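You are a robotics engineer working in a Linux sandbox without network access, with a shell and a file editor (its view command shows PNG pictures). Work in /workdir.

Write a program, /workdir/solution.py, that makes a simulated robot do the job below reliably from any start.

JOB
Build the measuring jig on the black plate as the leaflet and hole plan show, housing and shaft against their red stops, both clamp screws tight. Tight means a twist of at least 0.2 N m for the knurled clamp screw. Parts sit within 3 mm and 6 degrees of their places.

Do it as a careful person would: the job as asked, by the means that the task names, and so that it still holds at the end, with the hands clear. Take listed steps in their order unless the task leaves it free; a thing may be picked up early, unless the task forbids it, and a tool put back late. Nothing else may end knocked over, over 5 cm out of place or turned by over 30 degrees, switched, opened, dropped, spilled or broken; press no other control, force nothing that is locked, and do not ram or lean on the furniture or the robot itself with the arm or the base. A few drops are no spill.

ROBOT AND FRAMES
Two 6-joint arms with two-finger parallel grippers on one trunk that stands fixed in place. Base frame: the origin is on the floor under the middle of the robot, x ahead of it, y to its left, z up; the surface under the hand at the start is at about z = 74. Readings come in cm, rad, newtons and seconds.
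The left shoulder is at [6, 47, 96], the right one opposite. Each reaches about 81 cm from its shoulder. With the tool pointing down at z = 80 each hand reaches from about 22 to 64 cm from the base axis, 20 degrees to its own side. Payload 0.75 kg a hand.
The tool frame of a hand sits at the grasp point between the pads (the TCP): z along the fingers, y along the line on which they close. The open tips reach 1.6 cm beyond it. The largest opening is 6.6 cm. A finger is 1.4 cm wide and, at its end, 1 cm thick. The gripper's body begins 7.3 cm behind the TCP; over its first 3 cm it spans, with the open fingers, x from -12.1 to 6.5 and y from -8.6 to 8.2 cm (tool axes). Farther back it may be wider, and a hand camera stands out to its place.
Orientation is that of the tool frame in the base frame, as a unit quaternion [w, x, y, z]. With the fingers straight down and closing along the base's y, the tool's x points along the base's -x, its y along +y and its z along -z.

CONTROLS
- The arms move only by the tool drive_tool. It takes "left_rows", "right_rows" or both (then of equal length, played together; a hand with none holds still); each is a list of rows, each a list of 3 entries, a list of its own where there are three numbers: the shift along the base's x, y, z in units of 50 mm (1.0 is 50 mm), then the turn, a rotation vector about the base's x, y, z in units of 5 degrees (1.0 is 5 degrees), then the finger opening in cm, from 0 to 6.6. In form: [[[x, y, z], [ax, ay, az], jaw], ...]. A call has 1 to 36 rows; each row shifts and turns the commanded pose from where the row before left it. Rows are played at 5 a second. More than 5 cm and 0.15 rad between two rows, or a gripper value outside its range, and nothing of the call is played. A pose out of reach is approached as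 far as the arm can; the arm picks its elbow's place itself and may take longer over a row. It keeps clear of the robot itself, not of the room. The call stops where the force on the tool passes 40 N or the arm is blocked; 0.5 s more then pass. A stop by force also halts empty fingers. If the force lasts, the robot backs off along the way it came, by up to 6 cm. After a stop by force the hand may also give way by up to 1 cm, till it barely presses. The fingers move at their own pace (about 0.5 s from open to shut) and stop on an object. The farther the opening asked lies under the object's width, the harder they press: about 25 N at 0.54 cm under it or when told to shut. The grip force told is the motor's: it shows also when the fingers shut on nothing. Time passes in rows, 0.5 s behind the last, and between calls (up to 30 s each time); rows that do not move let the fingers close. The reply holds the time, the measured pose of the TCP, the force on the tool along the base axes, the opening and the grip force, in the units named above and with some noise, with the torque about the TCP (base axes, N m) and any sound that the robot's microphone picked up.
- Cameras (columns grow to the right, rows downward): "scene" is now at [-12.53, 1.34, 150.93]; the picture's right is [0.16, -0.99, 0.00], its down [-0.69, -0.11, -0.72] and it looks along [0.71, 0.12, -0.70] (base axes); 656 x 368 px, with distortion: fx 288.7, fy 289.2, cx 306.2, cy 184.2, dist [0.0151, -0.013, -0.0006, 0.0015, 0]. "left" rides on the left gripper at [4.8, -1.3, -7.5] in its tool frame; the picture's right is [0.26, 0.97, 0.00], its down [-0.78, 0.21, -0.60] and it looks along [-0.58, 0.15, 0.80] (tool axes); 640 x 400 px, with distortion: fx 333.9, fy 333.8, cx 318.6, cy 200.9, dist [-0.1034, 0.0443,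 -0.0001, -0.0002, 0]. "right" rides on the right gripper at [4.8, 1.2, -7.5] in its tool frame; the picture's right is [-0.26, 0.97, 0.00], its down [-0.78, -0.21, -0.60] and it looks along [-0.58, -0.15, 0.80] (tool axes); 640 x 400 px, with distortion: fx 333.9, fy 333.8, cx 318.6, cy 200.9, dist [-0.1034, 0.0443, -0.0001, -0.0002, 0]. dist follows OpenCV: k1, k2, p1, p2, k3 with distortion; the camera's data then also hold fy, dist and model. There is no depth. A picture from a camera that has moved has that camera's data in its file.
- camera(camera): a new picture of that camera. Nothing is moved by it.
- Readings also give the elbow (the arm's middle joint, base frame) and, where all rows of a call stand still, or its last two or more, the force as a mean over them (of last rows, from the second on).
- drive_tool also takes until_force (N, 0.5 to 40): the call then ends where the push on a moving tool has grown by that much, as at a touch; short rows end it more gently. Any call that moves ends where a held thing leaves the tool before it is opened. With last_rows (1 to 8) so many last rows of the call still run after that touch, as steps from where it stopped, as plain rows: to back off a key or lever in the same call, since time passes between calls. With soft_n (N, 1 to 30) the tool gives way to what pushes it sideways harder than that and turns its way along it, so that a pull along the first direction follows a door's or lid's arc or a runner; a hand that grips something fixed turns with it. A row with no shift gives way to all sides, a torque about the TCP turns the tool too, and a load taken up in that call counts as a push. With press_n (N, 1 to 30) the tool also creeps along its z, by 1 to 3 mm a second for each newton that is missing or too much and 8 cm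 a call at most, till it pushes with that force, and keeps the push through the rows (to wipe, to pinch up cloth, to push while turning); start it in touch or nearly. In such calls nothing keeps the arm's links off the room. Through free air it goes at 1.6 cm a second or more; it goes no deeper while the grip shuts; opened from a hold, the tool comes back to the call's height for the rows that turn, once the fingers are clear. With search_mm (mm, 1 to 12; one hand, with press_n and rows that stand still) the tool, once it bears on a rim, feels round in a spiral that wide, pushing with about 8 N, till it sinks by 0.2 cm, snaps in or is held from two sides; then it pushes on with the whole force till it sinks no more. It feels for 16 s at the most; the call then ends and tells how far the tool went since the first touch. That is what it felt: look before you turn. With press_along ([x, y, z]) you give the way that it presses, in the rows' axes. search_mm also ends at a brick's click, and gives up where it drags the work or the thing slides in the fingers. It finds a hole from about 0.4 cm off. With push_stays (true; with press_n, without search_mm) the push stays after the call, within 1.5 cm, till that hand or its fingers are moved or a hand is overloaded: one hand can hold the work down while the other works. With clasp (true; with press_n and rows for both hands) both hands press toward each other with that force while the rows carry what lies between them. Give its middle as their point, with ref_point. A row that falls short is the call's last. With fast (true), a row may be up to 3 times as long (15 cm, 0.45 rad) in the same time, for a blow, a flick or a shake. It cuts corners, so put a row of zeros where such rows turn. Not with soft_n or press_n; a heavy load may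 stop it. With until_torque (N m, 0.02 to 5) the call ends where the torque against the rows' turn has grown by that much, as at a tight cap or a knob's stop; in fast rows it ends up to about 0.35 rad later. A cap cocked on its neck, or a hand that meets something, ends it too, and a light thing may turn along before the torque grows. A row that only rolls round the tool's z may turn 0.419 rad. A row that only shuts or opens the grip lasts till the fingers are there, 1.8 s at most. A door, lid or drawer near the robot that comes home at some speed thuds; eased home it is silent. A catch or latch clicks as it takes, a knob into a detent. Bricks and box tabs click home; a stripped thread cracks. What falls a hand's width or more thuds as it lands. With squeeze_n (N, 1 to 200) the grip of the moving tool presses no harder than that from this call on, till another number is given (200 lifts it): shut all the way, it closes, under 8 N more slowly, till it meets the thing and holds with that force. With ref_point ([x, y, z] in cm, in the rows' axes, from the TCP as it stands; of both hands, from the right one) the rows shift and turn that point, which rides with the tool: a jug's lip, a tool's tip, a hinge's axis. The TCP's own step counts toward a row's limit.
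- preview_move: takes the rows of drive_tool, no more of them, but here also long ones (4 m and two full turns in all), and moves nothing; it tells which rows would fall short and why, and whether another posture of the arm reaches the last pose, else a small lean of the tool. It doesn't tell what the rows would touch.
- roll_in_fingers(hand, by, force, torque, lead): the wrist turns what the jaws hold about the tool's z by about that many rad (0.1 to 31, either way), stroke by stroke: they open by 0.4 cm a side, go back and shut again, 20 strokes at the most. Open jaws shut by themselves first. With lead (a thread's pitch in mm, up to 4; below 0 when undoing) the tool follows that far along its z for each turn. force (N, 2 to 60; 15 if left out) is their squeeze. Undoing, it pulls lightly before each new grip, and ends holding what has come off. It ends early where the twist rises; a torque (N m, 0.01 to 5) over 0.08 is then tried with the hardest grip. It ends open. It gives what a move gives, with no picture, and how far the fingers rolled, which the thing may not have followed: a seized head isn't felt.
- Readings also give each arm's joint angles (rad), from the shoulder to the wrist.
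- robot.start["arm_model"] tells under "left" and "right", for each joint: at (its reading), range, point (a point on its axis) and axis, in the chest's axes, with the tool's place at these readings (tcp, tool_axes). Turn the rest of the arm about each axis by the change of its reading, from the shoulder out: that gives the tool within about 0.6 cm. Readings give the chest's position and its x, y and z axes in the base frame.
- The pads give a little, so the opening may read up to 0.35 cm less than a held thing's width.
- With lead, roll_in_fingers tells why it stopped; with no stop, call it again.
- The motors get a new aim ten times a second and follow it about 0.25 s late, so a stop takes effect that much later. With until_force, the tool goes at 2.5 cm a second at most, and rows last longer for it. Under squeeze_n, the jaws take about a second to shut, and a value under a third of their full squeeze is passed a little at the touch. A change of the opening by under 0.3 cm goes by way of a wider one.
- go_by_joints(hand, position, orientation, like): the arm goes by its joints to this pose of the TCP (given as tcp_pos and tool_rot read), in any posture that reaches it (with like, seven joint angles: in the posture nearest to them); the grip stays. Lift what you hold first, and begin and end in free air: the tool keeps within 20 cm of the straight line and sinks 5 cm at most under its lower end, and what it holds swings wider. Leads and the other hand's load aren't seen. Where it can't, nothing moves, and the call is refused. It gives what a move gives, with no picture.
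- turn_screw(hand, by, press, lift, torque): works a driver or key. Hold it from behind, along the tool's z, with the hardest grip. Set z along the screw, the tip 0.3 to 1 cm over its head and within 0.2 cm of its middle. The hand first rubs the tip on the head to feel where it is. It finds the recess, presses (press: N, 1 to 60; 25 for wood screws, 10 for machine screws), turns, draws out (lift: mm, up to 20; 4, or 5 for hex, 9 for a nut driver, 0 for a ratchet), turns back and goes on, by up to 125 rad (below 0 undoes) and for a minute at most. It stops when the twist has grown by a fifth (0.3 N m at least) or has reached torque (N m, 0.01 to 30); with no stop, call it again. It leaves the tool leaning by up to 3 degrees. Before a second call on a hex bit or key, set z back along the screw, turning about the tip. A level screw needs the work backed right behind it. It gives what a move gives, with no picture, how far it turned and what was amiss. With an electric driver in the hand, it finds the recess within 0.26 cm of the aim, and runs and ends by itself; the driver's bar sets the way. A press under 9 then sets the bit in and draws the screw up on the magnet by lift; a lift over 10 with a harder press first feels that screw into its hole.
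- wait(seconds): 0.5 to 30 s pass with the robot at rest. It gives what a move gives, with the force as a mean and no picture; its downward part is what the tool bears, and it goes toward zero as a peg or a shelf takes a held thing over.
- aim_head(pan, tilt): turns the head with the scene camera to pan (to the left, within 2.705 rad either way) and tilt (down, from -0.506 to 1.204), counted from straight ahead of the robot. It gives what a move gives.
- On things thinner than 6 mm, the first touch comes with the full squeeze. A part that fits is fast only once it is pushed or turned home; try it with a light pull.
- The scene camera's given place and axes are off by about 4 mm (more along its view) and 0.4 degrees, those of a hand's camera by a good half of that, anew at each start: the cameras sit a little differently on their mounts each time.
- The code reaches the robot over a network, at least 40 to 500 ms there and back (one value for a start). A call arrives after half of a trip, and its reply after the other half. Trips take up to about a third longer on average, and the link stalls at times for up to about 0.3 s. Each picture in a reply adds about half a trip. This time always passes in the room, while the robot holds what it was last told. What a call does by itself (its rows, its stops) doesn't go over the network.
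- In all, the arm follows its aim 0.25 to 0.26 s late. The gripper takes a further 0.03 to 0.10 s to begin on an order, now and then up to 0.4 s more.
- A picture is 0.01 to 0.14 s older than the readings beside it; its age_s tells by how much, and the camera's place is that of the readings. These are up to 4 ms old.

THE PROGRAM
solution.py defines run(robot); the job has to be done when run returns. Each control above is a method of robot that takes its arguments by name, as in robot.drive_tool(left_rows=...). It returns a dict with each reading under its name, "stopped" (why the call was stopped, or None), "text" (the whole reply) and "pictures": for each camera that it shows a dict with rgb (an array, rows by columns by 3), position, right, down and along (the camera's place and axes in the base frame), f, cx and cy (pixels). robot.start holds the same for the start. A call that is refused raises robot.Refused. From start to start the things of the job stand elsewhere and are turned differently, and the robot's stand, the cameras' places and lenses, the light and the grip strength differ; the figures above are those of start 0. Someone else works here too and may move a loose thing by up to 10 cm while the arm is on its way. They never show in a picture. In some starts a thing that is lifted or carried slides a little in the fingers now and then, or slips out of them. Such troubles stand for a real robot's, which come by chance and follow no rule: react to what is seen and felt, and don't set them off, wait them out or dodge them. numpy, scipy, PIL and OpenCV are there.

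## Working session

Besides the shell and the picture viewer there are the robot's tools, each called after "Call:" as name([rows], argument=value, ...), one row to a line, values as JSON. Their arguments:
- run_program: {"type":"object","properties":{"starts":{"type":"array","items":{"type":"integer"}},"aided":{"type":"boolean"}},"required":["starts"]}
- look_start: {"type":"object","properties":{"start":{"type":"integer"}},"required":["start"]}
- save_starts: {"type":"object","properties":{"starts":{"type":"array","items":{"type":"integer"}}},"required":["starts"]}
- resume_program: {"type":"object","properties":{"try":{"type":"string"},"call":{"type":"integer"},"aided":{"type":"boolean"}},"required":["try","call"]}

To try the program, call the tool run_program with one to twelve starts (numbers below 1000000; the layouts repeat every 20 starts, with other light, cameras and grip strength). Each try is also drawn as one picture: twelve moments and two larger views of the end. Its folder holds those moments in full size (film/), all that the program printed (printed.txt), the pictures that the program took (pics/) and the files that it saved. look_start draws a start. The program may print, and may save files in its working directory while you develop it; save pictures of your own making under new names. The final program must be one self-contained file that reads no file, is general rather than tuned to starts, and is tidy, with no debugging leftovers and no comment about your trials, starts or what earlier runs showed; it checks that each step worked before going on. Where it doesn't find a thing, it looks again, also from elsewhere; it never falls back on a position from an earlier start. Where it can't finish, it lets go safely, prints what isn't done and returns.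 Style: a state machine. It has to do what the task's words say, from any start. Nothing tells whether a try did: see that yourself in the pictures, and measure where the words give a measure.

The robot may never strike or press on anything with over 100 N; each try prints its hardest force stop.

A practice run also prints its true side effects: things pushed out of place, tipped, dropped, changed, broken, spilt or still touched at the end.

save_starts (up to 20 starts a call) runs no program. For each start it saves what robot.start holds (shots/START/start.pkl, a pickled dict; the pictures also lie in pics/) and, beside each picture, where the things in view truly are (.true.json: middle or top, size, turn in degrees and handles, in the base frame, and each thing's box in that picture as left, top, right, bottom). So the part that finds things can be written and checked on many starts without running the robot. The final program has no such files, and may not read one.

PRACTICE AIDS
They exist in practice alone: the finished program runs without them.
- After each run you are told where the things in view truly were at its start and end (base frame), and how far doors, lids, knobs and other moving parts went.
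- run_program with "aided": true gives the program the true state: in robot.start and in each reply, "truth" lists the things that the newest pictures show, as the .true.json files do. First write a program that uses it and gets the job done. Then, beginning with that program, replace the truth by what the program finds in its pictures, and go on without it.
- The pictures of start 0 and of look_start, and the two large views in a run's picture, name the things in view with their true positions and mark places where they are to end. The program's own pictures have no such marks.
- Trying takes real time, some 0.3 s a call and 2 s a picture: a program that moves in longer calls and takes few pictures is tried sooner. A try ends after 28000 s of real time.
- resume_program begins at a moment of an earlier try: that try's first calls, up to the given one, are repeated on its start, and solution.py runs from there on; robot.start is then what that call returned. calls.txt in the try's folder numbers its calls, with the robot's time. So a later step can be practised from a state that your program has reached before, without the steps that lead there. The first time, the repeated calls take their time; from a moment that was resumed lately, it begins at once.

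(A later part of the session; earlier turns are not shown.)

```bash
cd /workdir; ls; cat build.sh; wc -l src/*.py
```

```text
C1.pkl
C5.pkl
C6.pkl
a.txt
a16.txt
a17.txt
a6.txt
b.txt
build.sh
calib.py
dv.py
fake.py
fx.py
kin.py
lay.py
lg.sh
lint.py
old
old5.pkl
old5.py
pics
pl0.py
pl1.py
q.py
runs
shots
show.py
sight.pkl
smoke.py
solution.py
src
src_ctx4
src_ctx5
start0
sub.py
t.py
t2.py
t3.py
things0.pkl
things1.pkl
things10.pkl
things11.pkl
things12.pkl
things16.pkl
things17.pkl
things18.pkl
things2.pkl
things3.pkl
things6.pkl
things7.pkl
things8.pkl
tp.py
tq.py
tune.py
tune2.py
v
v.png
#!/bin/bash
# usage: build.sh [extra files in src without .py]
cd /workdir/src; cat s[0-9]*.py $(for f in "$@"; do echo $f.py; done) > ../solution.py; cd ..; python3 lint.py
    17 src/dev_log.py
   166 src/s10_geometry.py
   173 src/s15_shapes.py
   235 src/s20_arm.py
   183 src/s30_view.py
   130 src/s35_fit.py
   111 src/s40_scene.py
   145 src/s42_kinds.py
   231 src/s45_find.py
   278 src/s50_cell.py
   272 src/s55_plan.py
   330 src/s60_work.py
   209 src/s70_job.py
    13 src/x10.py
    19 src/x12.py
    33 src/x6.py
    21 src/x7.py
    28 src/x78.py
     6 src/x8.py
    15 src/x9.py
    55 src/x_common.py
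    77 src/xh.py
     1 src/xs.py
  2748 total
```

```bash
cd /workdir; cp -r src src_ctx8; cat src/s10_geometry.py src/s15_shapes.py
```

```text
"""Builds the measuring jig on the hole plate with two soft arms and three cameras.

Lengths are in cm and angles in rad. Poses are 4x4 matrices, often stacked along leading axes.
The world frame is the plate's: origin in the middle of its top face, x away from the robot,
y to the left and z up.
"""
import collections
import itertools

import cv2
import numpy as np
from scipy.optimize import least_squares
from scipy.spatial import ConvexHull
from scipy.spatial.transform import Rotation

X, Y, Z = 0, 1, 2
DEG = np.pi / 180
UP = np.array([0.0, 0.0, 1.0])


# ---------------------------------------------------------------------------------------------
# Geometry
# ---------------------------------------------------------------------------------------------

def turn(axis, angle):
    """Pose(s) that turn about one coordinate axis."""
    angle = np.asarray(angle, float)
    i, j = (axis + 1) % 3, (axis + 2) % 3
    out = np.zeros(angle.shape + (4, 4))
    out[..., axis, axis] = out[..., 3, 3] = 1
    out[..., i, i] = out[..., j, j] = np.cos(angle)
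    out[..., j, i] = np.sin(angle)
    out[..., i, j] = -np.sin(angle)
    return out


def shift(x=0.0, y=0.0, z=0.0):
    """Pose(s) that only shift."""
    offset = np.stack(np.broadcast_arrays(x, y, z), -1)
    out = np.tile(np.eye(4), offset.shape[:-1] + (1, 1))
    out[..., :3, 3] = offset
    return out


def pose_from(rotation, position):
    out = shift(*position)
    out[:3, :3] = rotation
    return out


def place(pose):
    return pose[..., :3, 3]


def inverse(pose):
    out = np.zeros_like(pose)
    out[..., :3, :3] = np.swapaxes(pose[..., :3, :3], -1, -2)
    out[..., :3, 3] = -(out[..., :3, :3] @ pose[..., :3, 3:])[..., 0]
    out[..., 3, 3] = 1
    return out


def apply(pose, points):
    """Points (n, 3) carried by the pose(s)."""
    moved = pose[..., :3, :].reshape(-1, 4) @ np.vstack([np.transpose(points), np.ones(len(points))])
    return np.swapaxes(moved.reshape(pose.shape[:-2] + (3, len(points))), -1, -2)


def moved(pose, offset):
    """The pose(s) shifted along the outer axes."""
    return shift(*np.moveaxis(offset, -1, 0)) @ pose


def nudged(pose, step):
    """The pose shifted by step[:3] and turned about its own origin by step[3:], in outer axes."""
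    rotation = Rotation.from_rotvec(step[3:]).as_matrix()
    return pose_from(rotation @ pose[:3, :3], place(pose) + step[:3])


def gap(start, end):
    """The step for which nudged(start, step) is end."""
    rotation = end[..., :3, :3] @ np.swapaxes(start[..., :3, :3], -1, -2)
    return np.concatenate([place(end) - place(start), Rotation.from_matrix(rotation).as_rotvec()], -1)


def length(vectors):
    return np.sqrt(np.einsum('...i,...i', vectors, vectors))


def unit(vectors):
    return vectors / np.maximum(length(vectors), 1e-9)[..., None]


def first(items):
    return items[0]


def grid(*axes):
    """All combinations of the given values, one to a row."""
    return np.stack(np.meshgrid(*axes, indexing='ij'), -1).reshape(-1, len(axes)).astype(float)


class Lookup:
    """A function of space, worked out once on a lattice."""

    def __init__(self, function, low, high, step):
        axes = [np.arange(a, b + step, step) for a, b in zip(low, high)]
        self.low, self.step, self.size = np.array(low), step, np.array([len(axis) for axis in axes])
        self.points = grid(*axes)
        self.values = function(self.points).reshape(self.size)

    def __call__(self, points):
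        cells = [(points[..., axis] / self.step + (0.5 - low / self.step)).astype(int) for axis, low in enumerate(self.low)]
        return self.values.ravel()[np.ravel_multi_index(cells, self.size, mode='clip')]


# ---------------------------------------------------------------------------------------------
# Kinematics, in the frame of a shoulder. Joints: waist, upper arm from the vertical, bend of
# the elbow, roll of the forearm, pitch of the wrist, spin of the hand.
# ---------------------------------------------------------------------------------------------

UPPER_ARM, FOREARM, HAND = 30.594, 30.0, 19.97
ELBOW_CRANK = 0.1974
JOINT_LOW = np.array([-2.2, -1.2, 0.25, -2.0, 0.25, -2.98])
JOINT_HIGH = np.array([2.2, 1.41, 2.7, 2.0, 2.13, 2.98])
FLANGE = turn(Y, np.pi / 2)


def links(joints):
    """Poses of elbow, wrist and tool."""
    waist, upper, bend, roll, pitch, spin = np.moveaxis(joints, -1, 0)
    elbow = turn(Z, waist) @ turn(Y, upper) @ shift(z=UPPER_ARM) @ turn(Y, bend - np.pi / 2)
    wrist = elbow @ shift(x=FOREARM) @ turn(X, roll)
    return elbow, wrist, wrist @ turn(Y, pitch) @ turn(X, spin) @ FLANGE @ shift(z=HAND)


def forward(joints):
    return links(joints)[2]


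def backward(tool):
    """Joints for the tool pose(s); beyond the reach the elbow comes out straight."""
    wrist = place(tool) - HAND * tool[..., :3, Z]
    waist = np.arctan2(wrist[..., Y], wrist[..., X])
    span = np.clip(length(wrist), 1.0, UPPER_ARM + FOREARM)
    bend = np.arccos(np.clip((span ** 2 - UPPER_ARM ** 2 - FOREARM ** 2) / (2 * UPPER_ARM * FOREARM), -1, 1))
    upper = (np.arctan2(length(wrist[..., :2]), wrist[..., Z])
             - np.arctan2(FOREARM * np.sin(bend), UPPER_ARM + FOREARM * np.cos(bend)))
    rest = turn(Y, np.pi / 2 - upper - bend) @ turn(Z, -waist) @ tool @ FLANGE.T
    return np.stack([waist, upper, bend, np.arctan2(rest[..., 1, 0], -rest[..., 2, 0]),
                     np.arccos(np.clip(rest[..., 0, 0], -1, 1)), np.arctan2(rest[..., 0, 1], rest[..., 0, 2])], -1)


def weight_torques(joints, load=0.0):
    """Rough torque (N m) of the arm's weight and of a load (kg) about each joint."""
    elbow, wrist, tool = links(joints)
    torques = np.zeros(np.shape(joints))
    weights = [(place(elbow) / 2, 0.8, 1), ((place(elbow) + place(wrist)) / 2, 0.75, 2),
               ((place(wrist) + place(tool)) / 2, 0.8, 4), (place(tool), load, 4)]
    axes = [(1, elbow[..., :3, Y], 0.0), (2, elbow[..., :3, Y], place(elbow)),
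            (3, wrist[..., :3, X], place(wrist)), (4, wrist[..., :3, Y], place(wrist))]
    for (centre, mass, last), (joint, axis, pivot) in itertools.product(weights, axes):
        if joint <= last:
            lever = centre - pivot
            torques[..., joint] += 0.0981 * mass * (lever[..., X] * axis[..., Y] - lever[..., Y] * axis[..., X])
    return torques


# ---------------------------------------------------------------------------------------------
# Shapes, each a union of convex pieces
# ---------------------------------------------------------------------------------------------

def circle(radius, z=0.0, x=0.0, y=0.0, count=24):
    angles = (np.arange(count) + 0.5) * 2 * np.pi / count
    return np.c_[x + radius * np.cos(angles), y + radius * np.sin(angles), np.full(count, z)]


def lathe(*profile):
    """Corners of a turned piece, given as (radius, z) pairs."""
    return np.vstack([circle(radius, z) for radius, z in profile])


def rod(radius, bottom, top, chamfer=0.0):
    return lathe((radius - chamfer, bottom), (radius, bottom + chamfer), (radius, top - chamfer), (radius - chamfer, top))


def sphere(radius, z):
    heights = np.linspace(-1, 1, 202)[1:-1]
    angles, widths = np.arange(200) * np.pi * (3 - 5 ** 0.5), np.sqrt(1 - heights ** 2)
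    return np.c_[widths * np.cos(angles), widths * np.sin(angles), heights] * radius * 1.012 + [0, 0, z]


def prism(outline, axis, low, high):
    return np.vstack([np.insert(np.array(outline, float), axis, end, axis=1) for end in (low, high)])


class Shape:
    """`marks` are (radius, z, x, y, facing) of the rims of holes, which show but are no obstacle."""

    def __init__(self, pieces, marks=(), spacing=0.25):
        self.corners = np.vstack(pieces)
        self.centre = (self.corners.min(0) + self.corners.max(0)) / 2
        self.radius = length(self.corners - self.centre).max()
        hulls = [ConvexHull(piece) for piece in pieces]
        self.planes = [np.unique(hull.equations.round(6), axis=0) for hull in hulls]
        rows = []
        for hull, own in zip(hulls, self.planes):
            found = np.vstack([self.along_edge(*hull.points[np.delete(hull.simplices[face], k)],
                                               *hull.equations[[face, other], :3], spacing)
                               for (face, k), other in np.ndenumerate(hull.neighbors)
                               if face < other and hull.equations[face, :3] @ hull.equations[other, :3] < 0.9999])
            for planes in self.planes:
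                if planes is not own:
                    found = found[(found[:, :3] @ planes[:, :3].T + planes[:, 3]).max(1) > 0.01]
            rows.append(found)
        self.skin = np.vstack([self.corners] + [found[:, :3] for found in rows])
        self.skin = self.skin[np.unique((self.skin / spacing).round(), axis=0, return_index=True)[1]]
        for radius, z, x, y, facing in marks:
            rim = circle(radius, z, x, y, 16)
            rows += [self.along_edge(a, b, [0, 0, facing], [0, 0, facing], spacing) for a, b in zip(rim, np.roll(rim, 1, 0))]
        rows = np.vstack(rows)
        self.points, self.tangents, self.first, self.second = np.split(rows[:, :12], 4, axis=1)
        self.lengths = rows[:, 12]
        bend = (self.first * self.second).sum(1)
        self.sharp = (bend < 0.82) | (bend > 0.99999)

    @staticmethod
    def along_edge(start, end, first, second, spacing):
        count = int(length(end - start) / spacing) + 1
        points = start + (np.arange(count)[:, None] + 0.5) / count * (end - start)
        return np.c_[points, np.tile(np.r_[unit(end - start), first, second, length(end - start) / count], (count, 1))]

    def distance(self, points):
        """Distance to the shape, negative inside; a little short off its corners."""
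        return np.min([(planes[:, :3] @ points.T + planes[:, 3:]).max(0) for planes in self.planes], axis=0)

    def entry(self, eye, rays, grow=0.0):
        """How far along each ray the shape, grown by a margin, begins; infinite for a miss."""
        nearest = np.full(len(rays), np.inf)
        for planes in self.planes:
            outside = planes[:, :3] @ eye + planes[:, 3] - grow + 1e-9
            rates = (planes[:, :3] / -outside[:, None]) @ rays.T
            enters = rates[outside > 0].min(0, initial=1e6)
            hit = enters > rates[outside < 0].max(0, initial=1e-9)
            nearest[hit] = np.minimum(nearest[hit], 1 / enters[hit])
        return nearest

    def edges(self, eye):
        """Indices of the edge points that show from here, the directions across them, and which of
        them lie on the outline, where that direction points outward."""
        sight = self.points - eye
        first, second = (sight * self.first).sum(1) < 0, (sight * self.second).sum(1) < 0
        index = np.nonzero((first != second) | (first & self.sharp))[0]
        index = index[self.entry(eye, sight[index], -0.015) > 1 - 0.03 / length(sight[index])]
        across = unit(np.cross(self.tangents[index], sight[index]))
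        across *= np.where((across * (self.first + self.second)[index]).sum(1) < 0, -1, 1)[:, None]
        return index, across, np.isinf(self.entry(eye, sight[index] + 0.06 * across))


def box(half_x, half_y, bottom, top):
    return grid([-half_x, half_x], [-half_y, half_y], [bottom, top])


# Parts that go into a hole have their origin where the spigot begins, and z up.
SPIGOT = lathe((0.32, -1.2), (0.39, -1.05), (0.39, 0))
REST = Shape([SPIGOT, rod(0.9, 0, 2.0, 0.07)])
STOP = Shape([SPIGOT, lathe((0.59, 0), (0.59, 4.25), (0.42, 4.42))])
HEEL = Shape([SPIGOT, rod(0.79, 0, 3.19), lathe((0.3, 3.19), (0.3, 3.68), (0.2, 3.8))])
BALL = Shape([SPIGOT, lathe((0.9, 0), (0.9, 1.4), (0.29, 1.8)), rod(0.29, 1.8, 3.6), sphere(1.0, 4.42)])
VEE = Shape([SPIGOT] + [prism([(0, 0), (side * 1.4, 0), (side * 1.4, 3.0), (side * 1.13, 3.0), (0, 1.87)], Y, -0.7, 0.7)
                        for side in (-1, 1)])
HOUSING = Shape([grid([-4.1, 6.7], [-4.2, 2.4], [0, 1.2]), rod(1.75, 1.2, 2.8)], [(1.07, 2.8, 0, 0, 1)], 0.4)
SHAFT = Shape([rod(0.8, -5.03, 5.03), rod(1.2, -1.3, 1.3)], spacing=0.35)
STRAP = Shape([prism([(x, side * y) for x, y in ((-3.8, 0.6), (-2.65, 0.9), (3.8, 0.9)) for side in (-1, 1)], Z, 0, 1)],
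              [(radius, z, x, 0, 2 * z - 1) for radius, x in ((0.45, 0), (0.35, 3)) for z in (0, 1)], 0.3)
SCREW = Shape([lathe((0.31, -4.97), (0.37, -4.9), (0.37, 0)), rod(0.78, 0, 0.9), lathe((1.17, 0.9), (1.29, 1.02), (1.29, 2.1))])

# What stays where it is. The plate's origin is on its top, that of the others on the table.
TABLE = -2.0
PLATE = Shape([box(8.25, 14.3, TABLE, 0), box(8.25, 16.4, TABLE, TABLE + 0.35)], spacing=1.0)
PIN_RACK = Shape([box(10.65, 7.6, 0, 2.1), box(10.65, 9.0, 0, 0.4)], spacing=0.8)
SCREW_RACK = Shape([box(1.5, 5.05, 0, 3.75), box(1.5, 6.6, 0, 0.4)], spacing=0.5)
CRADLE = Shape([box(6.2, 2.2, 0, 0.25)] + [box(0.45, 0.3, 0.25, 1.55) + at for at in grid([-3.8, 3.8], [-1.15, 1.15], [0])],
               spacing=0.5)
SHEET = Shape([prism([(0, 0), (14.85, 25.9), (15.5, 25.9), (19, 0)], Y, -21, 21)], spacing=3.0)

# The robot's own deck (base frame); the foot of an arm and a parked arm (frame of its shoulder).
DECK = Shape([grid([-45, 18.5], [-68, 68], [76, 83.3])], spacing=10.0)
TURRET = Shape([rod(9.5, -13, 4)], spacing=5.0)
PARKED_ARM = Shape([grid([-10, 37], [-10, 10], [-4, 36])], spacing=10.0)

# The finger on the tool's +y side with the gripper shut, and the rest of the hand.
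FINGER_PIECES = [np.vstack([grid([-0.25, 0.75], [0.03, 0.28], [1.8]), grid([-2.6, 2.35], [0.6, 3.0], [-5.3]),
                            grid([-2.9, 2.65], [1.2], [-5.3])]),
                 np.vstack([grid([-2.3, 2.2], [0.8, 2.7], [-4.2]), grid([-2.9, 2.85], [0.6, 3.0], [-5.3]),
                            grid([-2.4, 2.4], [0.6, 4.0], [-7.3])])]
FINGERS = {side: Shape([piece * [1, side, 1] for piece in FINGER_PIECES], spacing=0.5) for side in (-1, 1)}


def finger_bodies(tool, opening):
    return [(shape, tool @ shift(y=side * opening / 2)) for side, shape in FINGERS.items()]


def hull_points(corners, spacing):
    """Points all over the faces of a convex piece, about `spacing` apart."""
    hull, points = ConvexHull(corners), []
    for a, b, c in hull.points[hull.simplices]:
        shares = grid(*[np.linspace(0, 1, int(2 * max(length(b - a), length(c - a)) / spacing) + 2)] * 2)
        points.append(a + shares[shares.sum(1) < 1.001] @ [b - a, c - a])
    points = np.vstack([hull.points[hull.vertices]] + points)
    first = np.unique((points / spacing).round(), axis=0, return_index=True)[1]
    return points[np.union1d(first, np.arange(len(hull.vertices)))]


FINGER_POINTS = np.vstack([hull_points(FINGER_PIECES[0], 0.7), hull_points(FINGER_PIECES[1], 1.5)])
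PALM_POINTS = np.vstack([hull_points(grid(*sides), spacing) for *sides, spacing in (
    ([-2.7, 2.2], [-8.6, 8.6], [-10, -7.3], 1.6), ([2.2, 6.5], [-2.9, 2.9], [-10.3, -7.3], 1.5),
    ([-12.1, -6.5], [-2.4, 2.4], [-14.3, -9.7], 2.0), ([-6.5, 2.5], [-3.5, 3.5], [-23, -10], 3.5))])


def hand_points(opening):
    """Points on the hand in the tool frame, and the room (cm) that each needs around it."""
    finger = FINGER_POINTS + [0, opening / 2, 0]
    points = np.vstack([finger, finger * [1, -1, 1], PALM_POINTS])
    return points, np.interp(points[:, Z], [-10, -5, 1.8], [0.9, 0.35, 0.1])


def clearance(poses, points, needs, bodies, floor=TABLE, enough=1.0):
    """For each pose: how much more room than they need its points have, up to `enough`."""
    world, needs = apply(poses, points), np.broadcast_to(needs, len(points))
    room = np.minimum(world[..., Z] - floor - needs, enough)
    for shape, pose in bodies:
        corners = apply(pose, shape.corners)
        low, high = corners.min(0) - enough - 1, corners.max(0) + enough + 1
        i, j = np.nonzero((world[..., Z] < high[Z]) & (world[..., Y] > low[Y]) & (world[..., Y] < high[Y]))
        near = (world[i, j, X] > low[X]) & (world[i, j, X] < high[X])
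        i, j = i[near], j[near]
        room[i, j] = np.minimum(room[i, j], shape.distance(apply(inverse(pose), world[i, j])) - needs[j])
    return room.min(-1)
```

```bash
cd /workdir; cat src/s20_arm.py src/s30_view.py
```

```text
# ---------------------------------------------------------------------------------------------
# One arm: its calibrated model and a controller that allows for the friction in its joints
# ---------------------------------------------------------------------------------------------

FULL_OPENING = 6.6
READ_JOINTS = [0, 1, 3, 4, 5, 6]
SAGGING_JOINTS = [1, 2, 3, 4]
OFFSETS, LENS, SAG, FOOT = slice(0, 6), slice(6, 12), slice(12, 16), slice(16, 22)
ERROR_SPREAD = np.repeat([0.04, 0.18, 0.004, 0.002, 0.35, 0.005], [6, 3, 3, 4, 3, 3])
WAIST, UPPER_JOINT, ELBOW, EASY_JOINTS = 0, 1, 2, [0, 3, 4, 5]
WAG = 0.01
LAG_RANGE = np.array([0.006, 0.03, 0.02, 0.008, 0.008, 0.008])


class Setback(Exception):
    """A step did not work; the state machine looks again and tries anew."""


def camera_pose(picture):
    """Where the robot says that the camera of this picture is, in the base frame."""
    axes = np.array([picture['right'], picture['down'], picture['along']]).T
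    return pose_from(Rotation.from_matrix(axes).as_matrix(), picture['position'])


class Arm:
    """`errors` holds how far the joints' readings, the camera's mount and the arm's foot are off,
    and how much the links sag. `trim` is what the latest sight of the plate added to the joints."""

    def __init__(self, robot, side):
        self.robot, self.side = robot, side
        chest = np.array(robot.start['chest position'])
        self.shoulder = shift(*(chest + robot.start['arm_model'][side]['point'][1]))
        self.mount = inverse(self.read_tool(robot.start)) @ camera_pose(robot.start['pictures'][side])
        self.base = np.eye(4)
        self.errors, self.trim = np.zeros(len(ERROR_SPREAD)), np.zeros(6)
        self.load, self.jaw = 0.0, FULL_OPENING
        self.held, self.grip = None, None
        self.lag_learnt = np.zeros((2, 6))
        self.take(robot.start)
        self.aim, self.aim_known, self.elbow_rests = self.joints.copy(), False, False

    def read_tool(self, reply):
        w, x, y, z = reply[self.side + '_tool_rot']
        return pose_from(Rotation.from_quat([x, y, z, w]).as_matrix(), reply[self.side + '_tcp_pos'])

    def take(self, reply):
        self.reply = reply
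        self.joints = backward(inverse(self.shoulder) @ self.read_tool(reply))
        self.opening = reply[self.side + '_opening']

    def bending(self, joints, errors, load):
        angles = np.zeros(np.shape(joints)) + errors[OFFSETS]
        angles[..., SAGGING_JOINTS] += errors[SAG] * weight_torques(joints, load)[..., SAGGING_JOINTS]
        return angles

    def foot(self, base, errors):
        return nudged(base @ self.shoulder, errors[FOOT])

    def tool(self, joints=None):
        """True pose of the tool in the world at these readings."""
        joints = self.joints if joints is None else joints
        return self.foot(self.base, self.errors) @ forward(joints + self.trim + self.bending(joints, self.errors, self.load))

    def joints_for(self, tool):
        """The readings at which the tool truly has this pose."""
        true = backward(inverse(self.foot(self.base, self.errors)) @ tool)
        joints = true - self.trim - self.bending(true - self.errors[OFFSETS], self.errors, self.load)
        joints[..., 2] = np.where(true[..., 2] > 0, joints[..., 2], 0.0)
        return joints

    def lens(self, errors=None):
        """True pose of the camera in the tool frame."""
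        return nudged(self.mount, (self.errors if errors is None else errors)[LENS])

    def lag(self, joints, way):
        """How far the command must lie from the joints for them to slide the given way (-1 or 1); at 0
        friction holds them most surely."""
        torque = weight_torques(joints, self.load)
        middle = torque * [0, -2.65, -1.6, 0, -1.0, 0] + [0, -6, 0, 0, 0, 0]
        half = np.abs(torque) * [0, 1.45, 2.3, 0, 1.0, 0] + [2, 8.5, 1, 2.5, 2.5, 2.5]
        return (middle + way * half) / 1000 + (self.lag_learnt[1] * (1 + way) + self.lag_learnt[0] * (1 - way)) / 2

    def play(self, aims, jaws=None, **options):
        """Send the command through these joint angles, one to a row unless that is too long a step.
        Returns whether all rows were played."""
        jaws = np.full(len(aims), self.jaw) if jaws is None else jaws
        rows = []
        for aim, jaw in zip(aims, jaws):
            step = gap(forward(self.aim), forward(aim))
            count = int(max(length(step[:3]) / 4.5, length(step[3:]) / 0.14)) + 1
            poses = forward(np.linspace(self.aim, aim, count + 1))
            rows += [[(s[:3] / 5).tolist(), (s[3:] / DEG / 5).tolist(), float(jaw)] for s in gap(poses[:-1], poses[1:])]
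            self.aim = aim
        self.jaw = float(jaws[-1])
        for first in range(0, len(rows), 36):
            self.take(self.robot.drive_tool(**{self.side + '_rows': rows[first:first + 36]}, **options))
            if self.reply['stopped'] or any('out of reach' in key or 'fall' in key for key in self.reply):
                self.lose_aim()
                return False
        return True

    def lose_aim(self):
        self.aim = self.joints + self.lag(self.joints, 0)
        self.aim_known = False

    def find_aim(self):
        """In free air: set the command to a known pose close to where the hand is."""
        joints = np.clip(self.joints + self.lag(self.joints, -1), JOINT_LOW, JOINT_HIGH)
        tool = self.shoulder @ forward(joints)
        x, y, z, w = Rotation.from_matrix(tool[:3, :3]).as_quat()
        self.take(self.robot.go_by_joints(hand=self.side, position=place(tool).tolist(), orientation=[w, x, y, z],
                                          like=self.reply[self.side + '_joint angles']))
        self.aim, self.aim_known = joints, True

    def follow(self, path, learn=True, **options):
        """Lead the joints through these readings. Each joint's slack is taken up before it turns."""
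        before, self.elbow_rests = self.joints, False
        path = np.vstack([before, path])
        lag = np.clip(self.aim - before, self.lag(before, -1), self.lag(before, 1))
        aims, way = [], np.zeros(6)
        for k in range(1, len(path)):
            ahead = path[min(k + 2, len(path) - 1)] - path[k - 1]
            way = np.where(np.abs(ahead) > 0.0006, np.sign(ahead), way)
            lag = np.where(way != 0, self.lag(path[k], way), lag)
            if k == 1 and len(path) > 2:
                aims.append(before + lag)
            aims.append(path[k] + lag)
        if not self.play(aims + aims[-1:], **options):
            return False
        if learn:
            self.learn(path[-1], way)
        return True

    def learn(self, wanted, way):
        """After a move through free air: correct the lags by what the joints fell short."""
        miss = np.clip(wanted - self.joints, -0.01, 0.01) * [0.5, 0.6, 0.6, 0.4, 0.4, 0.4]
        self.lag_learnt = np.clip(self.lag_learnt + np.array([way < -0.9, way > 0.9]) * miss, -LAG_RANGE, LAG_RANGE)

    def insist(self, played):
        if not played:
            raise Setback('the %s arm was stopped: %s' % (self.side, self.reply['stopped'] or 'out of reach'))

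    def line(self, goal, pace=0.6):
        """Readings along the straight way from the tool's pose to the goal, `pace` cm to a row."""
        start = self.tool()
        step = gap(start, goal)
        count = int(max(length(step[:3]) / pace, length(step[3:]) / 0.1)) + 1
        return self.joints_for(np.array([nudged(start, step * k / count) for k in range(1, count + 1)]))

    def slide(self, goal, pace=0.6, **options):
        path = self.line(goal, pace)
        if (path[:, 2] < 0.15).any() or (np.abs(path[:, 5]) > 3.04).any():
            raise Setback('a move would leave the reach of the arm')
        self.insist(self.follow(path, **options))

    def edge(self, point, target, upright=True, learn=True, wag=0.0):
        """One small step of `point` (a pose in the tool frame) toward the target. The elbow rests, and
        so does the stiff shoulder unless the step is to go up or down. The waist may wag on the way."""
        now, free = self.tool() @ point, EASY_JOINTS + [UPPER_JOINT] if upright else EASY_JOINTS
        rates = gap(now, self.tool(self.joints + 0.001 * np.eye(6)[free]) @ point) / 0.001
        weights = np.array([1, 1, 1 if upright else 0.1, 1.5, 1.5, 1.5])
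        step = np.zeros(6)
        step[free] = np.linalg.lstsq(np.vstack([rates.T * weights[:, None], 0.6 * np.eye(len(free))]),
                                     np.r_[gap(now, target) * weights, np.zeros(len(free))], rcond=None)[0]
        way, wanted = np.clip(step / 0.002, -1, 1), self.joints + step
        if upright:
            way[UPPER_JOINT] = np.sign(step[UPPER_JOINT])
        if wag:
            way[WAIST] = 1
        aim = wanted + self.lag(wanted, way)
        aim[ELBOW] = self.aim[ELBOW] if self.elbow_rests else aim[ELBOW]
        self.insist(self.play(aim + np.outer([0, wag, 0, -wag, -wag, 0] if wag else [0, 0], np.eye(6)[WAIST])))
        self.elbow_rests = True
        if learn:
            self.learn(wanted, way)
        LOG('    edge', 'want', gap(now, target)[:3] * 10, 'left', gap(self.tool() @ point, target) * [10, 10, 10, 57, 57, 57], 'F', self.reply[self.side + '_ft_force'], 'dq', (wanted - self.joints) * 1000, learn, wag)

    def settle(self, point, target, across=0.1, height=0.12, tries=6):
        """Correct until `point` is at the target."""
        for _ in range(tries):
            miss = gap(self.tool() @ point, target)
            if length(miss[:2]) > 0.8 or length(miss[3:]) > 2.5 * DEG:
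                self.slide(target @ inverse(point))
            elif abs(miss[Z]) > height or length(miss[:2]) > across:
                self.edge(point, target, abs(miss[Z]) > height)
            else:
                break

    def hoist(self, point, target):
        """Raise `point` to the height of the target, keeping it plumb under that."""
        for _ in range(9):
            below = gap(self.tool() @ point, target)[Z]
            if below > 0.15:
                self.edge(point, moved(target, min(1.0 - below, 0.2) * UP), learn=False)

    def press(self, point, target, wag=0.0, enough=-0.6):
        """Lower `point` straight toward the target till it sinks no more, or is low enough; returns how far
        above the target that is."""
        height, stalls = gap(target, self.tool() @ point)[Z], 0
        while stalls < 3 and height > enough:
            lead = np.clip(0.6 * height, 0.3 + 0.1 * stalls, 0.7)
            self.edge(point, moved(target, (height - lead) * UP), learn=False, wag=wag * (stalls > 0 and height > 0.2))
            before, height = height, gap(target, self.tool() @ point)[Z]
            stalls = stalls + 1 + (height < 0.15) if before - height < 0.07 else 0
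        return height

    def seek(self, point, mouth, short):
        """Draw `point` lightly over the surface, outward from `short` of the mouth of a hole and wagging.
        Returns whether it has dropped in."""
        outward = unit((place(mouth) - place(self.base @ self.shoulder)) * [1, 1, 0])
        along, stalls = -short, 0
        self.settle(point, moved(mouth, along * outward + 0.3 * UP), 0.12, 0.22, 4)
        miss = gap(mouth, self.tool() @ point)
        for _ in range(14):
            height = miss[Z]
            self.edge(point, moved(mouth, along * outward + (height - 0.3 - 0.04 * min(stalls, 3)) * UP), learn=False, wag=WAG * (height < 0.22))
            miss = gap(mouth, self.tool() @ point)
            LOG('      along %.2f at %.2f %.2f h %.2f' % (along, miss[:3] @ outward, np.cross(outward, miss[:3])[Z], miss[Z]))
            if miss[Z] < -0.45:
                return True
            if height - miss[Z] < 0.07:
                stalls += 1
                along += 0.09 * (miss[Z] < 0.3)
                if stalls > 1 and max(along, miss[:3] @ outward) > 0.3:
                    break
        return False

    def relax(self):
        """Stop pushing on what the hand touches."""
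        self.insist(self.play([self.joints + self.lag(self.joints, 0)] * 2))

    def set_jaw(self, opening, rows=3, **options):
        self.insist(self.play([self.aim] * rows, np.full(rows, opening), **options))


# ---------------------------------------------------------------------------------------------
# Pictures, and the plate's ringed holes as the measure for all cameras
# ---------------------------------------------------------------------------------------------

PITCH = 3.0
HOLES = {row + str(column + 1): np.array([(2 - r) * PITCH, (4 - column) * PITCH, 0.0])
         for r, row in enumerate('ABCDE') for column in range(9)}
THREADED = ('B6', 'D4')
PLAIN_HOLES = np.array([at for name, at in HOLES.items() if name not in THREADED])
RING_STEP = 0.04


def sample(image, pixels):
    """The image's values at these (..., 2) sub-pixel places."""
    flat = pixels.reshape(-1, 2).astype(np.float32)
    padded = np.pad(flat, ((0, -len(flat) % 512 + 512), (0, 0))).reshape(-1, 512, 2)
    values = cv2.remap(image, padded, None, cv2.INTER_LINEAR, borderMode=cv2.BORDER_REPLICATE)
    return values.reshape((-1,) + image.shape[2:])[:len(flat)].reshape(pixels.shape[:-1] + image.shape[2:])


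def peak_offset(before, at, after):
    """Where the parabola through three samples peaks, counted from the middle one."""
    return np.clip((before - after) / np.minimum(2 * (before - 2 * at + after), -1e-9), -0.5, 0.5)


class Camera:
    """A lens at a pose in the world."""

    def __init__(self, picture, pose):
        self.pose = pose
        self.size = np.array(picture['rgb'].shape[1::-1])
        self.focal = np.array([picture['f'], picture.get('fy', picture['f'])])
        self.centre = np.array([picture['cx'], picture['cy']])
        self.distortion = np.array(picture.get('dist', np.zeros(5)))

    def pixels(self, points, pose=None):
        pose = self.pose if pose is None else pose
        local = inverse(pose)[:3].astype(points.dtype)
        local = local[:, :3] @ points.reshape(-1, 3).T + local[:, 3:]
        x, y = np.clip(local[:2] / np.maximum(local[2], 1e-3), -4, 4)
        (k1, k2, p1, p2, k3), (fx, fy), (cx, cy) = self.distortion.tolist(), self.focal.tolist(), self.centre.tolist()
        square = np.minimum(x * x + y * y, 2.5)
        scale = 1 + square * (k1 + square * (k2 + square * k3)) + 2 * (p2 * x + p1 * y)
        pixels = np.array([(x * scale + p2 * square) * fx + cx, (y * scale + p1 * square) * fy + cy])
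        return pixels.T.reshape(points.shape[:-1] + (2,))

    def inside(self, pixels, margin=2):
        (width, height), x, y = self.size - 1 - margin, pixels[..., 0], pixels[..., 1]
        return (x >= margin) & (x <= width) & (y >= margin) & (y <= height)

    def rays(self, pixels):
        matrix = np.array([[self.focal[0], 0, self.centre[0]], [0, self.focal[1], self.centre[1]], [0, 0, 1]])
        flat = cv2.undistortPoints(np.array(pixels, float).reshape(-1, 1, 2), matrix, self.distortion)[:, 0]
        return unit(np.c_[flat, np.ones(len(flat))]) @ self.pose[:3, :3].T

    def on_level(self, pixels, height):
        """Where the rays through these pixels come down to this height."""
        rays = self.rays(pixels)
        return place(self.pose) + rays * ((height - self.pose[Z, 3]) / np.minimum(rays[:, Z], -1e-3))[:, None]


def ring_template():
    radius = length(grid(*[np.arange(-18, 19) * RING_STEP] * 2)).reshape(37, 37)
    return cv2.GaussianBlur(np.select([radius < 0.48, radius < 0.64], [0, 1], 0.25).astype(np.float32), (0, 0), 1.3)


RING = ring_template()


def find_rings(view, pose, holes, reach):
    """The holes whose rings show within `reach` of where they should, and their pixels."""
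    half = 18 + int(reach / RING_STEP)
    patch = grid(*[np.arange(-half, half + 1) * RING_STEP] * 2, [0]).reshape(2 * half + 1, 2 * half + 1, 3)
    holes = holes[view.inside(view.pixels(holes, pose), 8) & (unit(place(pose) - holes)[:, Z] > 0.15)]
    found, spots = [], []
    for hole in holes:
        match = cv2.matchTemplate(sample(view.grey, view.pixels(hole + patch, pose)), RING, cv2.TM_CCOEFF_NORMED)
        i, j = np.unravel_index(match.argmax(), match.shape)
        if match[i, j] > 0.7 and 0 < min(i, j) and max(i, j) < len(match) - 1:
            offset = [i + peak_offset(*match[i - 1:i + 2, j]), j + peak_offset(*match[i, j - 1:j + 2])]
            found.append(hole)
            spots.append(hole + np.r_[(np.array(offset) - (half - 18)) * RING_STEP, 0])
    return np.reshape(found, (-1, 3)), view.pixels(np.reshape(spots, (-1, 3)), pose)


def resect(view, pose, points, pixels, spread):
    """The camera pose that shows the points at these pixels, within `spread` (cm, rad) of the
    given one. Also returns the root of the information that the points give, and their misses."""
    def misses(step):
        return (view.pixels(points, nudged(pose, step)) - pixels).ravel() / 0.25

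    fit = least_squares(lambda step: np.r_[misses(step), step / np.repeat(spread, 3)], np.zeros(6),
                        loss='soft_l1', x_scale=[1] * 3 + [0.05] * 3, max_nfev=40)
    return nudged(pose, fit.x), fit.jac[:-6], length(misses(fit.x).reshape(-1, 2)) * 0.25


def guess_from_lattice(view):
    """A first camera pose for an arm that is not calibrated yet: lock on to the lattice of rings,
    then count off the holes by the plate's ends and its two brass rings."""
    step = 2 * RING_STEP
    xs, ys = np.arange(-13, 13, step), np.arange(-19, 19, step)
    pixels = view.pixels(grid(xs, ys, [0])).reshape(len(xs), len(ys), 2)
    match = cv2.matchTemplate(sample(view.grey, pixels), RING[::2, ::2], cv2.TM_CCOEFF_NORMED)
    match *= view.inside(pixels[9:-9, 9:-9], 8)
    i, j = np.nonzero((match > 0.68) & (match == cv2.dilate(match, np.ones((15, 15)))))
    spots = pixels[i + 9, j + 9]
    if len(spots) < 10:
        return None
    pose, seen = view.pose, view.on_level(spots, 0)
    seed = seen[(np.abs(length(seen[:, None] - seen) - PITCH) < 0.5).sum(1).argmax()]
    node = np.round(seed / PITCH) * PITCH
    pose = shift(*(node - seed)) @ pose
    for radius in (5, 7.5, 11, 30):
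        view.pose, given = pose, view.pose
        seen, view.pose = view.on_level(spots, 0), given
        nodes = np.round(seen / PITCH) * PITCH
        near = (length(seen - nodes) < 0.8) & (length(nodes - node) < radius)
        pose = resect(view, pose, nodes[near], spots[near], (2.0, 0.1))[0]
    circle = 0.62 * np.c_[np.cos(np.arange(12) * 30 * DEG), np.sin(np.arange(12) * 30 * DEG), np.zeros(12)]
    choices = []
    for move in grid(np.arange(-2, 3), np.arange(-2, 3), [0]) * PITCH:
        on_plate = (np.abs(nodes[near] + move) < [7, 13, 1]).all(1)
        rings = np.array([HOLES[name] for name in THREADED])[:, None] + circle - move
        colour = np.median(sample(view.rgb, view.pixels(rings, pose)), 1).astype(float)
        brass = ((colour[:, 0] > 1.35 * colour[:, 2] + 10) & (colour[:, 1] > 1.2 * colour[:, 2])).sum()
        choices.append((3 * brass - 2 * (~on_plate).sum(), brass, tuple(move)))
    choices.sort(reverse=True)
    if choices[0][1] == 0 or choices[0][0] < choices[1][0] + 2:
        return None
    return shift(*choices[0][2]) @ pose


def pose_from_rings(view, pose, holes, spread, fewest):
    """Refine a camera pose on the rings; None if too few of them show."""
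    for reach in (0.55, 0.16):
        points, pixels = find_rings(view, pose, holes, reach)
        if len(points) < fewest:
            return None
        pose, root, misses = resect(view, pose, points, pixels, spread)
    return (pose, root, len(points)) if np.median(misses) < 0.5 else None


class Calibration:
    """Fits the arms' errors and the robot's place in the world to all sightings of the plate."""

    def __init__(self, arms, base):
        self.arms, self.first_base, self.sightings = arms, base, []
        self.values = np.zeros(4 + len(arms) * len(ERROR_SPREAD))
        self.spread = np.r_[1.5, 1.5, 0.4, 0.04, np.tile(ERROR_SPREAD, len(arms))]
        self.install()

    def unpack(self, values):
        return shift(*values[:3]) @ turn(Z, values[3]) @ self.first_base, values[4:].reshape(len(self.arms), -1)

    def install(self):
        base, errors = self.unpack(self.values)
        for arm, own in zip(self.arms, errors):
            arm.base, arm.errors, arm.trim = base, own, np.zeros(6)

    def count(self, arm):
        return sum(sighting[0] is arm for sighting in self.sightings)

    def add(self, arm, pose, root):
        covariance = np.linalg.inv(root.T @ root + 1e-3 * np.eye(6)) + np.diag([0.03 ** 2] * 3 + [0.001 ** 2] * 3)
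        self.sightings.append((arm, arm.joints, arm.load, pose, np.linalg.cholesky(np.linalg.inv(covariance)).T))
        groups = [[np.array(column) for column in list(zip(*[s for s in self.sightings if s[0] is one]))[1:]]
                  for one in self.arms]

        def misses(scaled):
            base, errors = self.unpack(scaled * self.spread)
            out = [scaled]
            for one, own, group in zip(self.arms, errors, groups):
                if group:
                    joints, loads, poses, weights = group
                    model = one.foot(base, own) @ forward(joints + one.bending(joints, own, loads)) @ one.lens(own)
                    out.append((weights @ gap(poses, model)[..., None]).ravel())
            return np.concatenate(out)

        self.values = least_squares(misses, self.values / self.spread, loss='soft_l1', f_scale=2.5,
                                    max_nfev=12).x * self.spread
        self.install()
```

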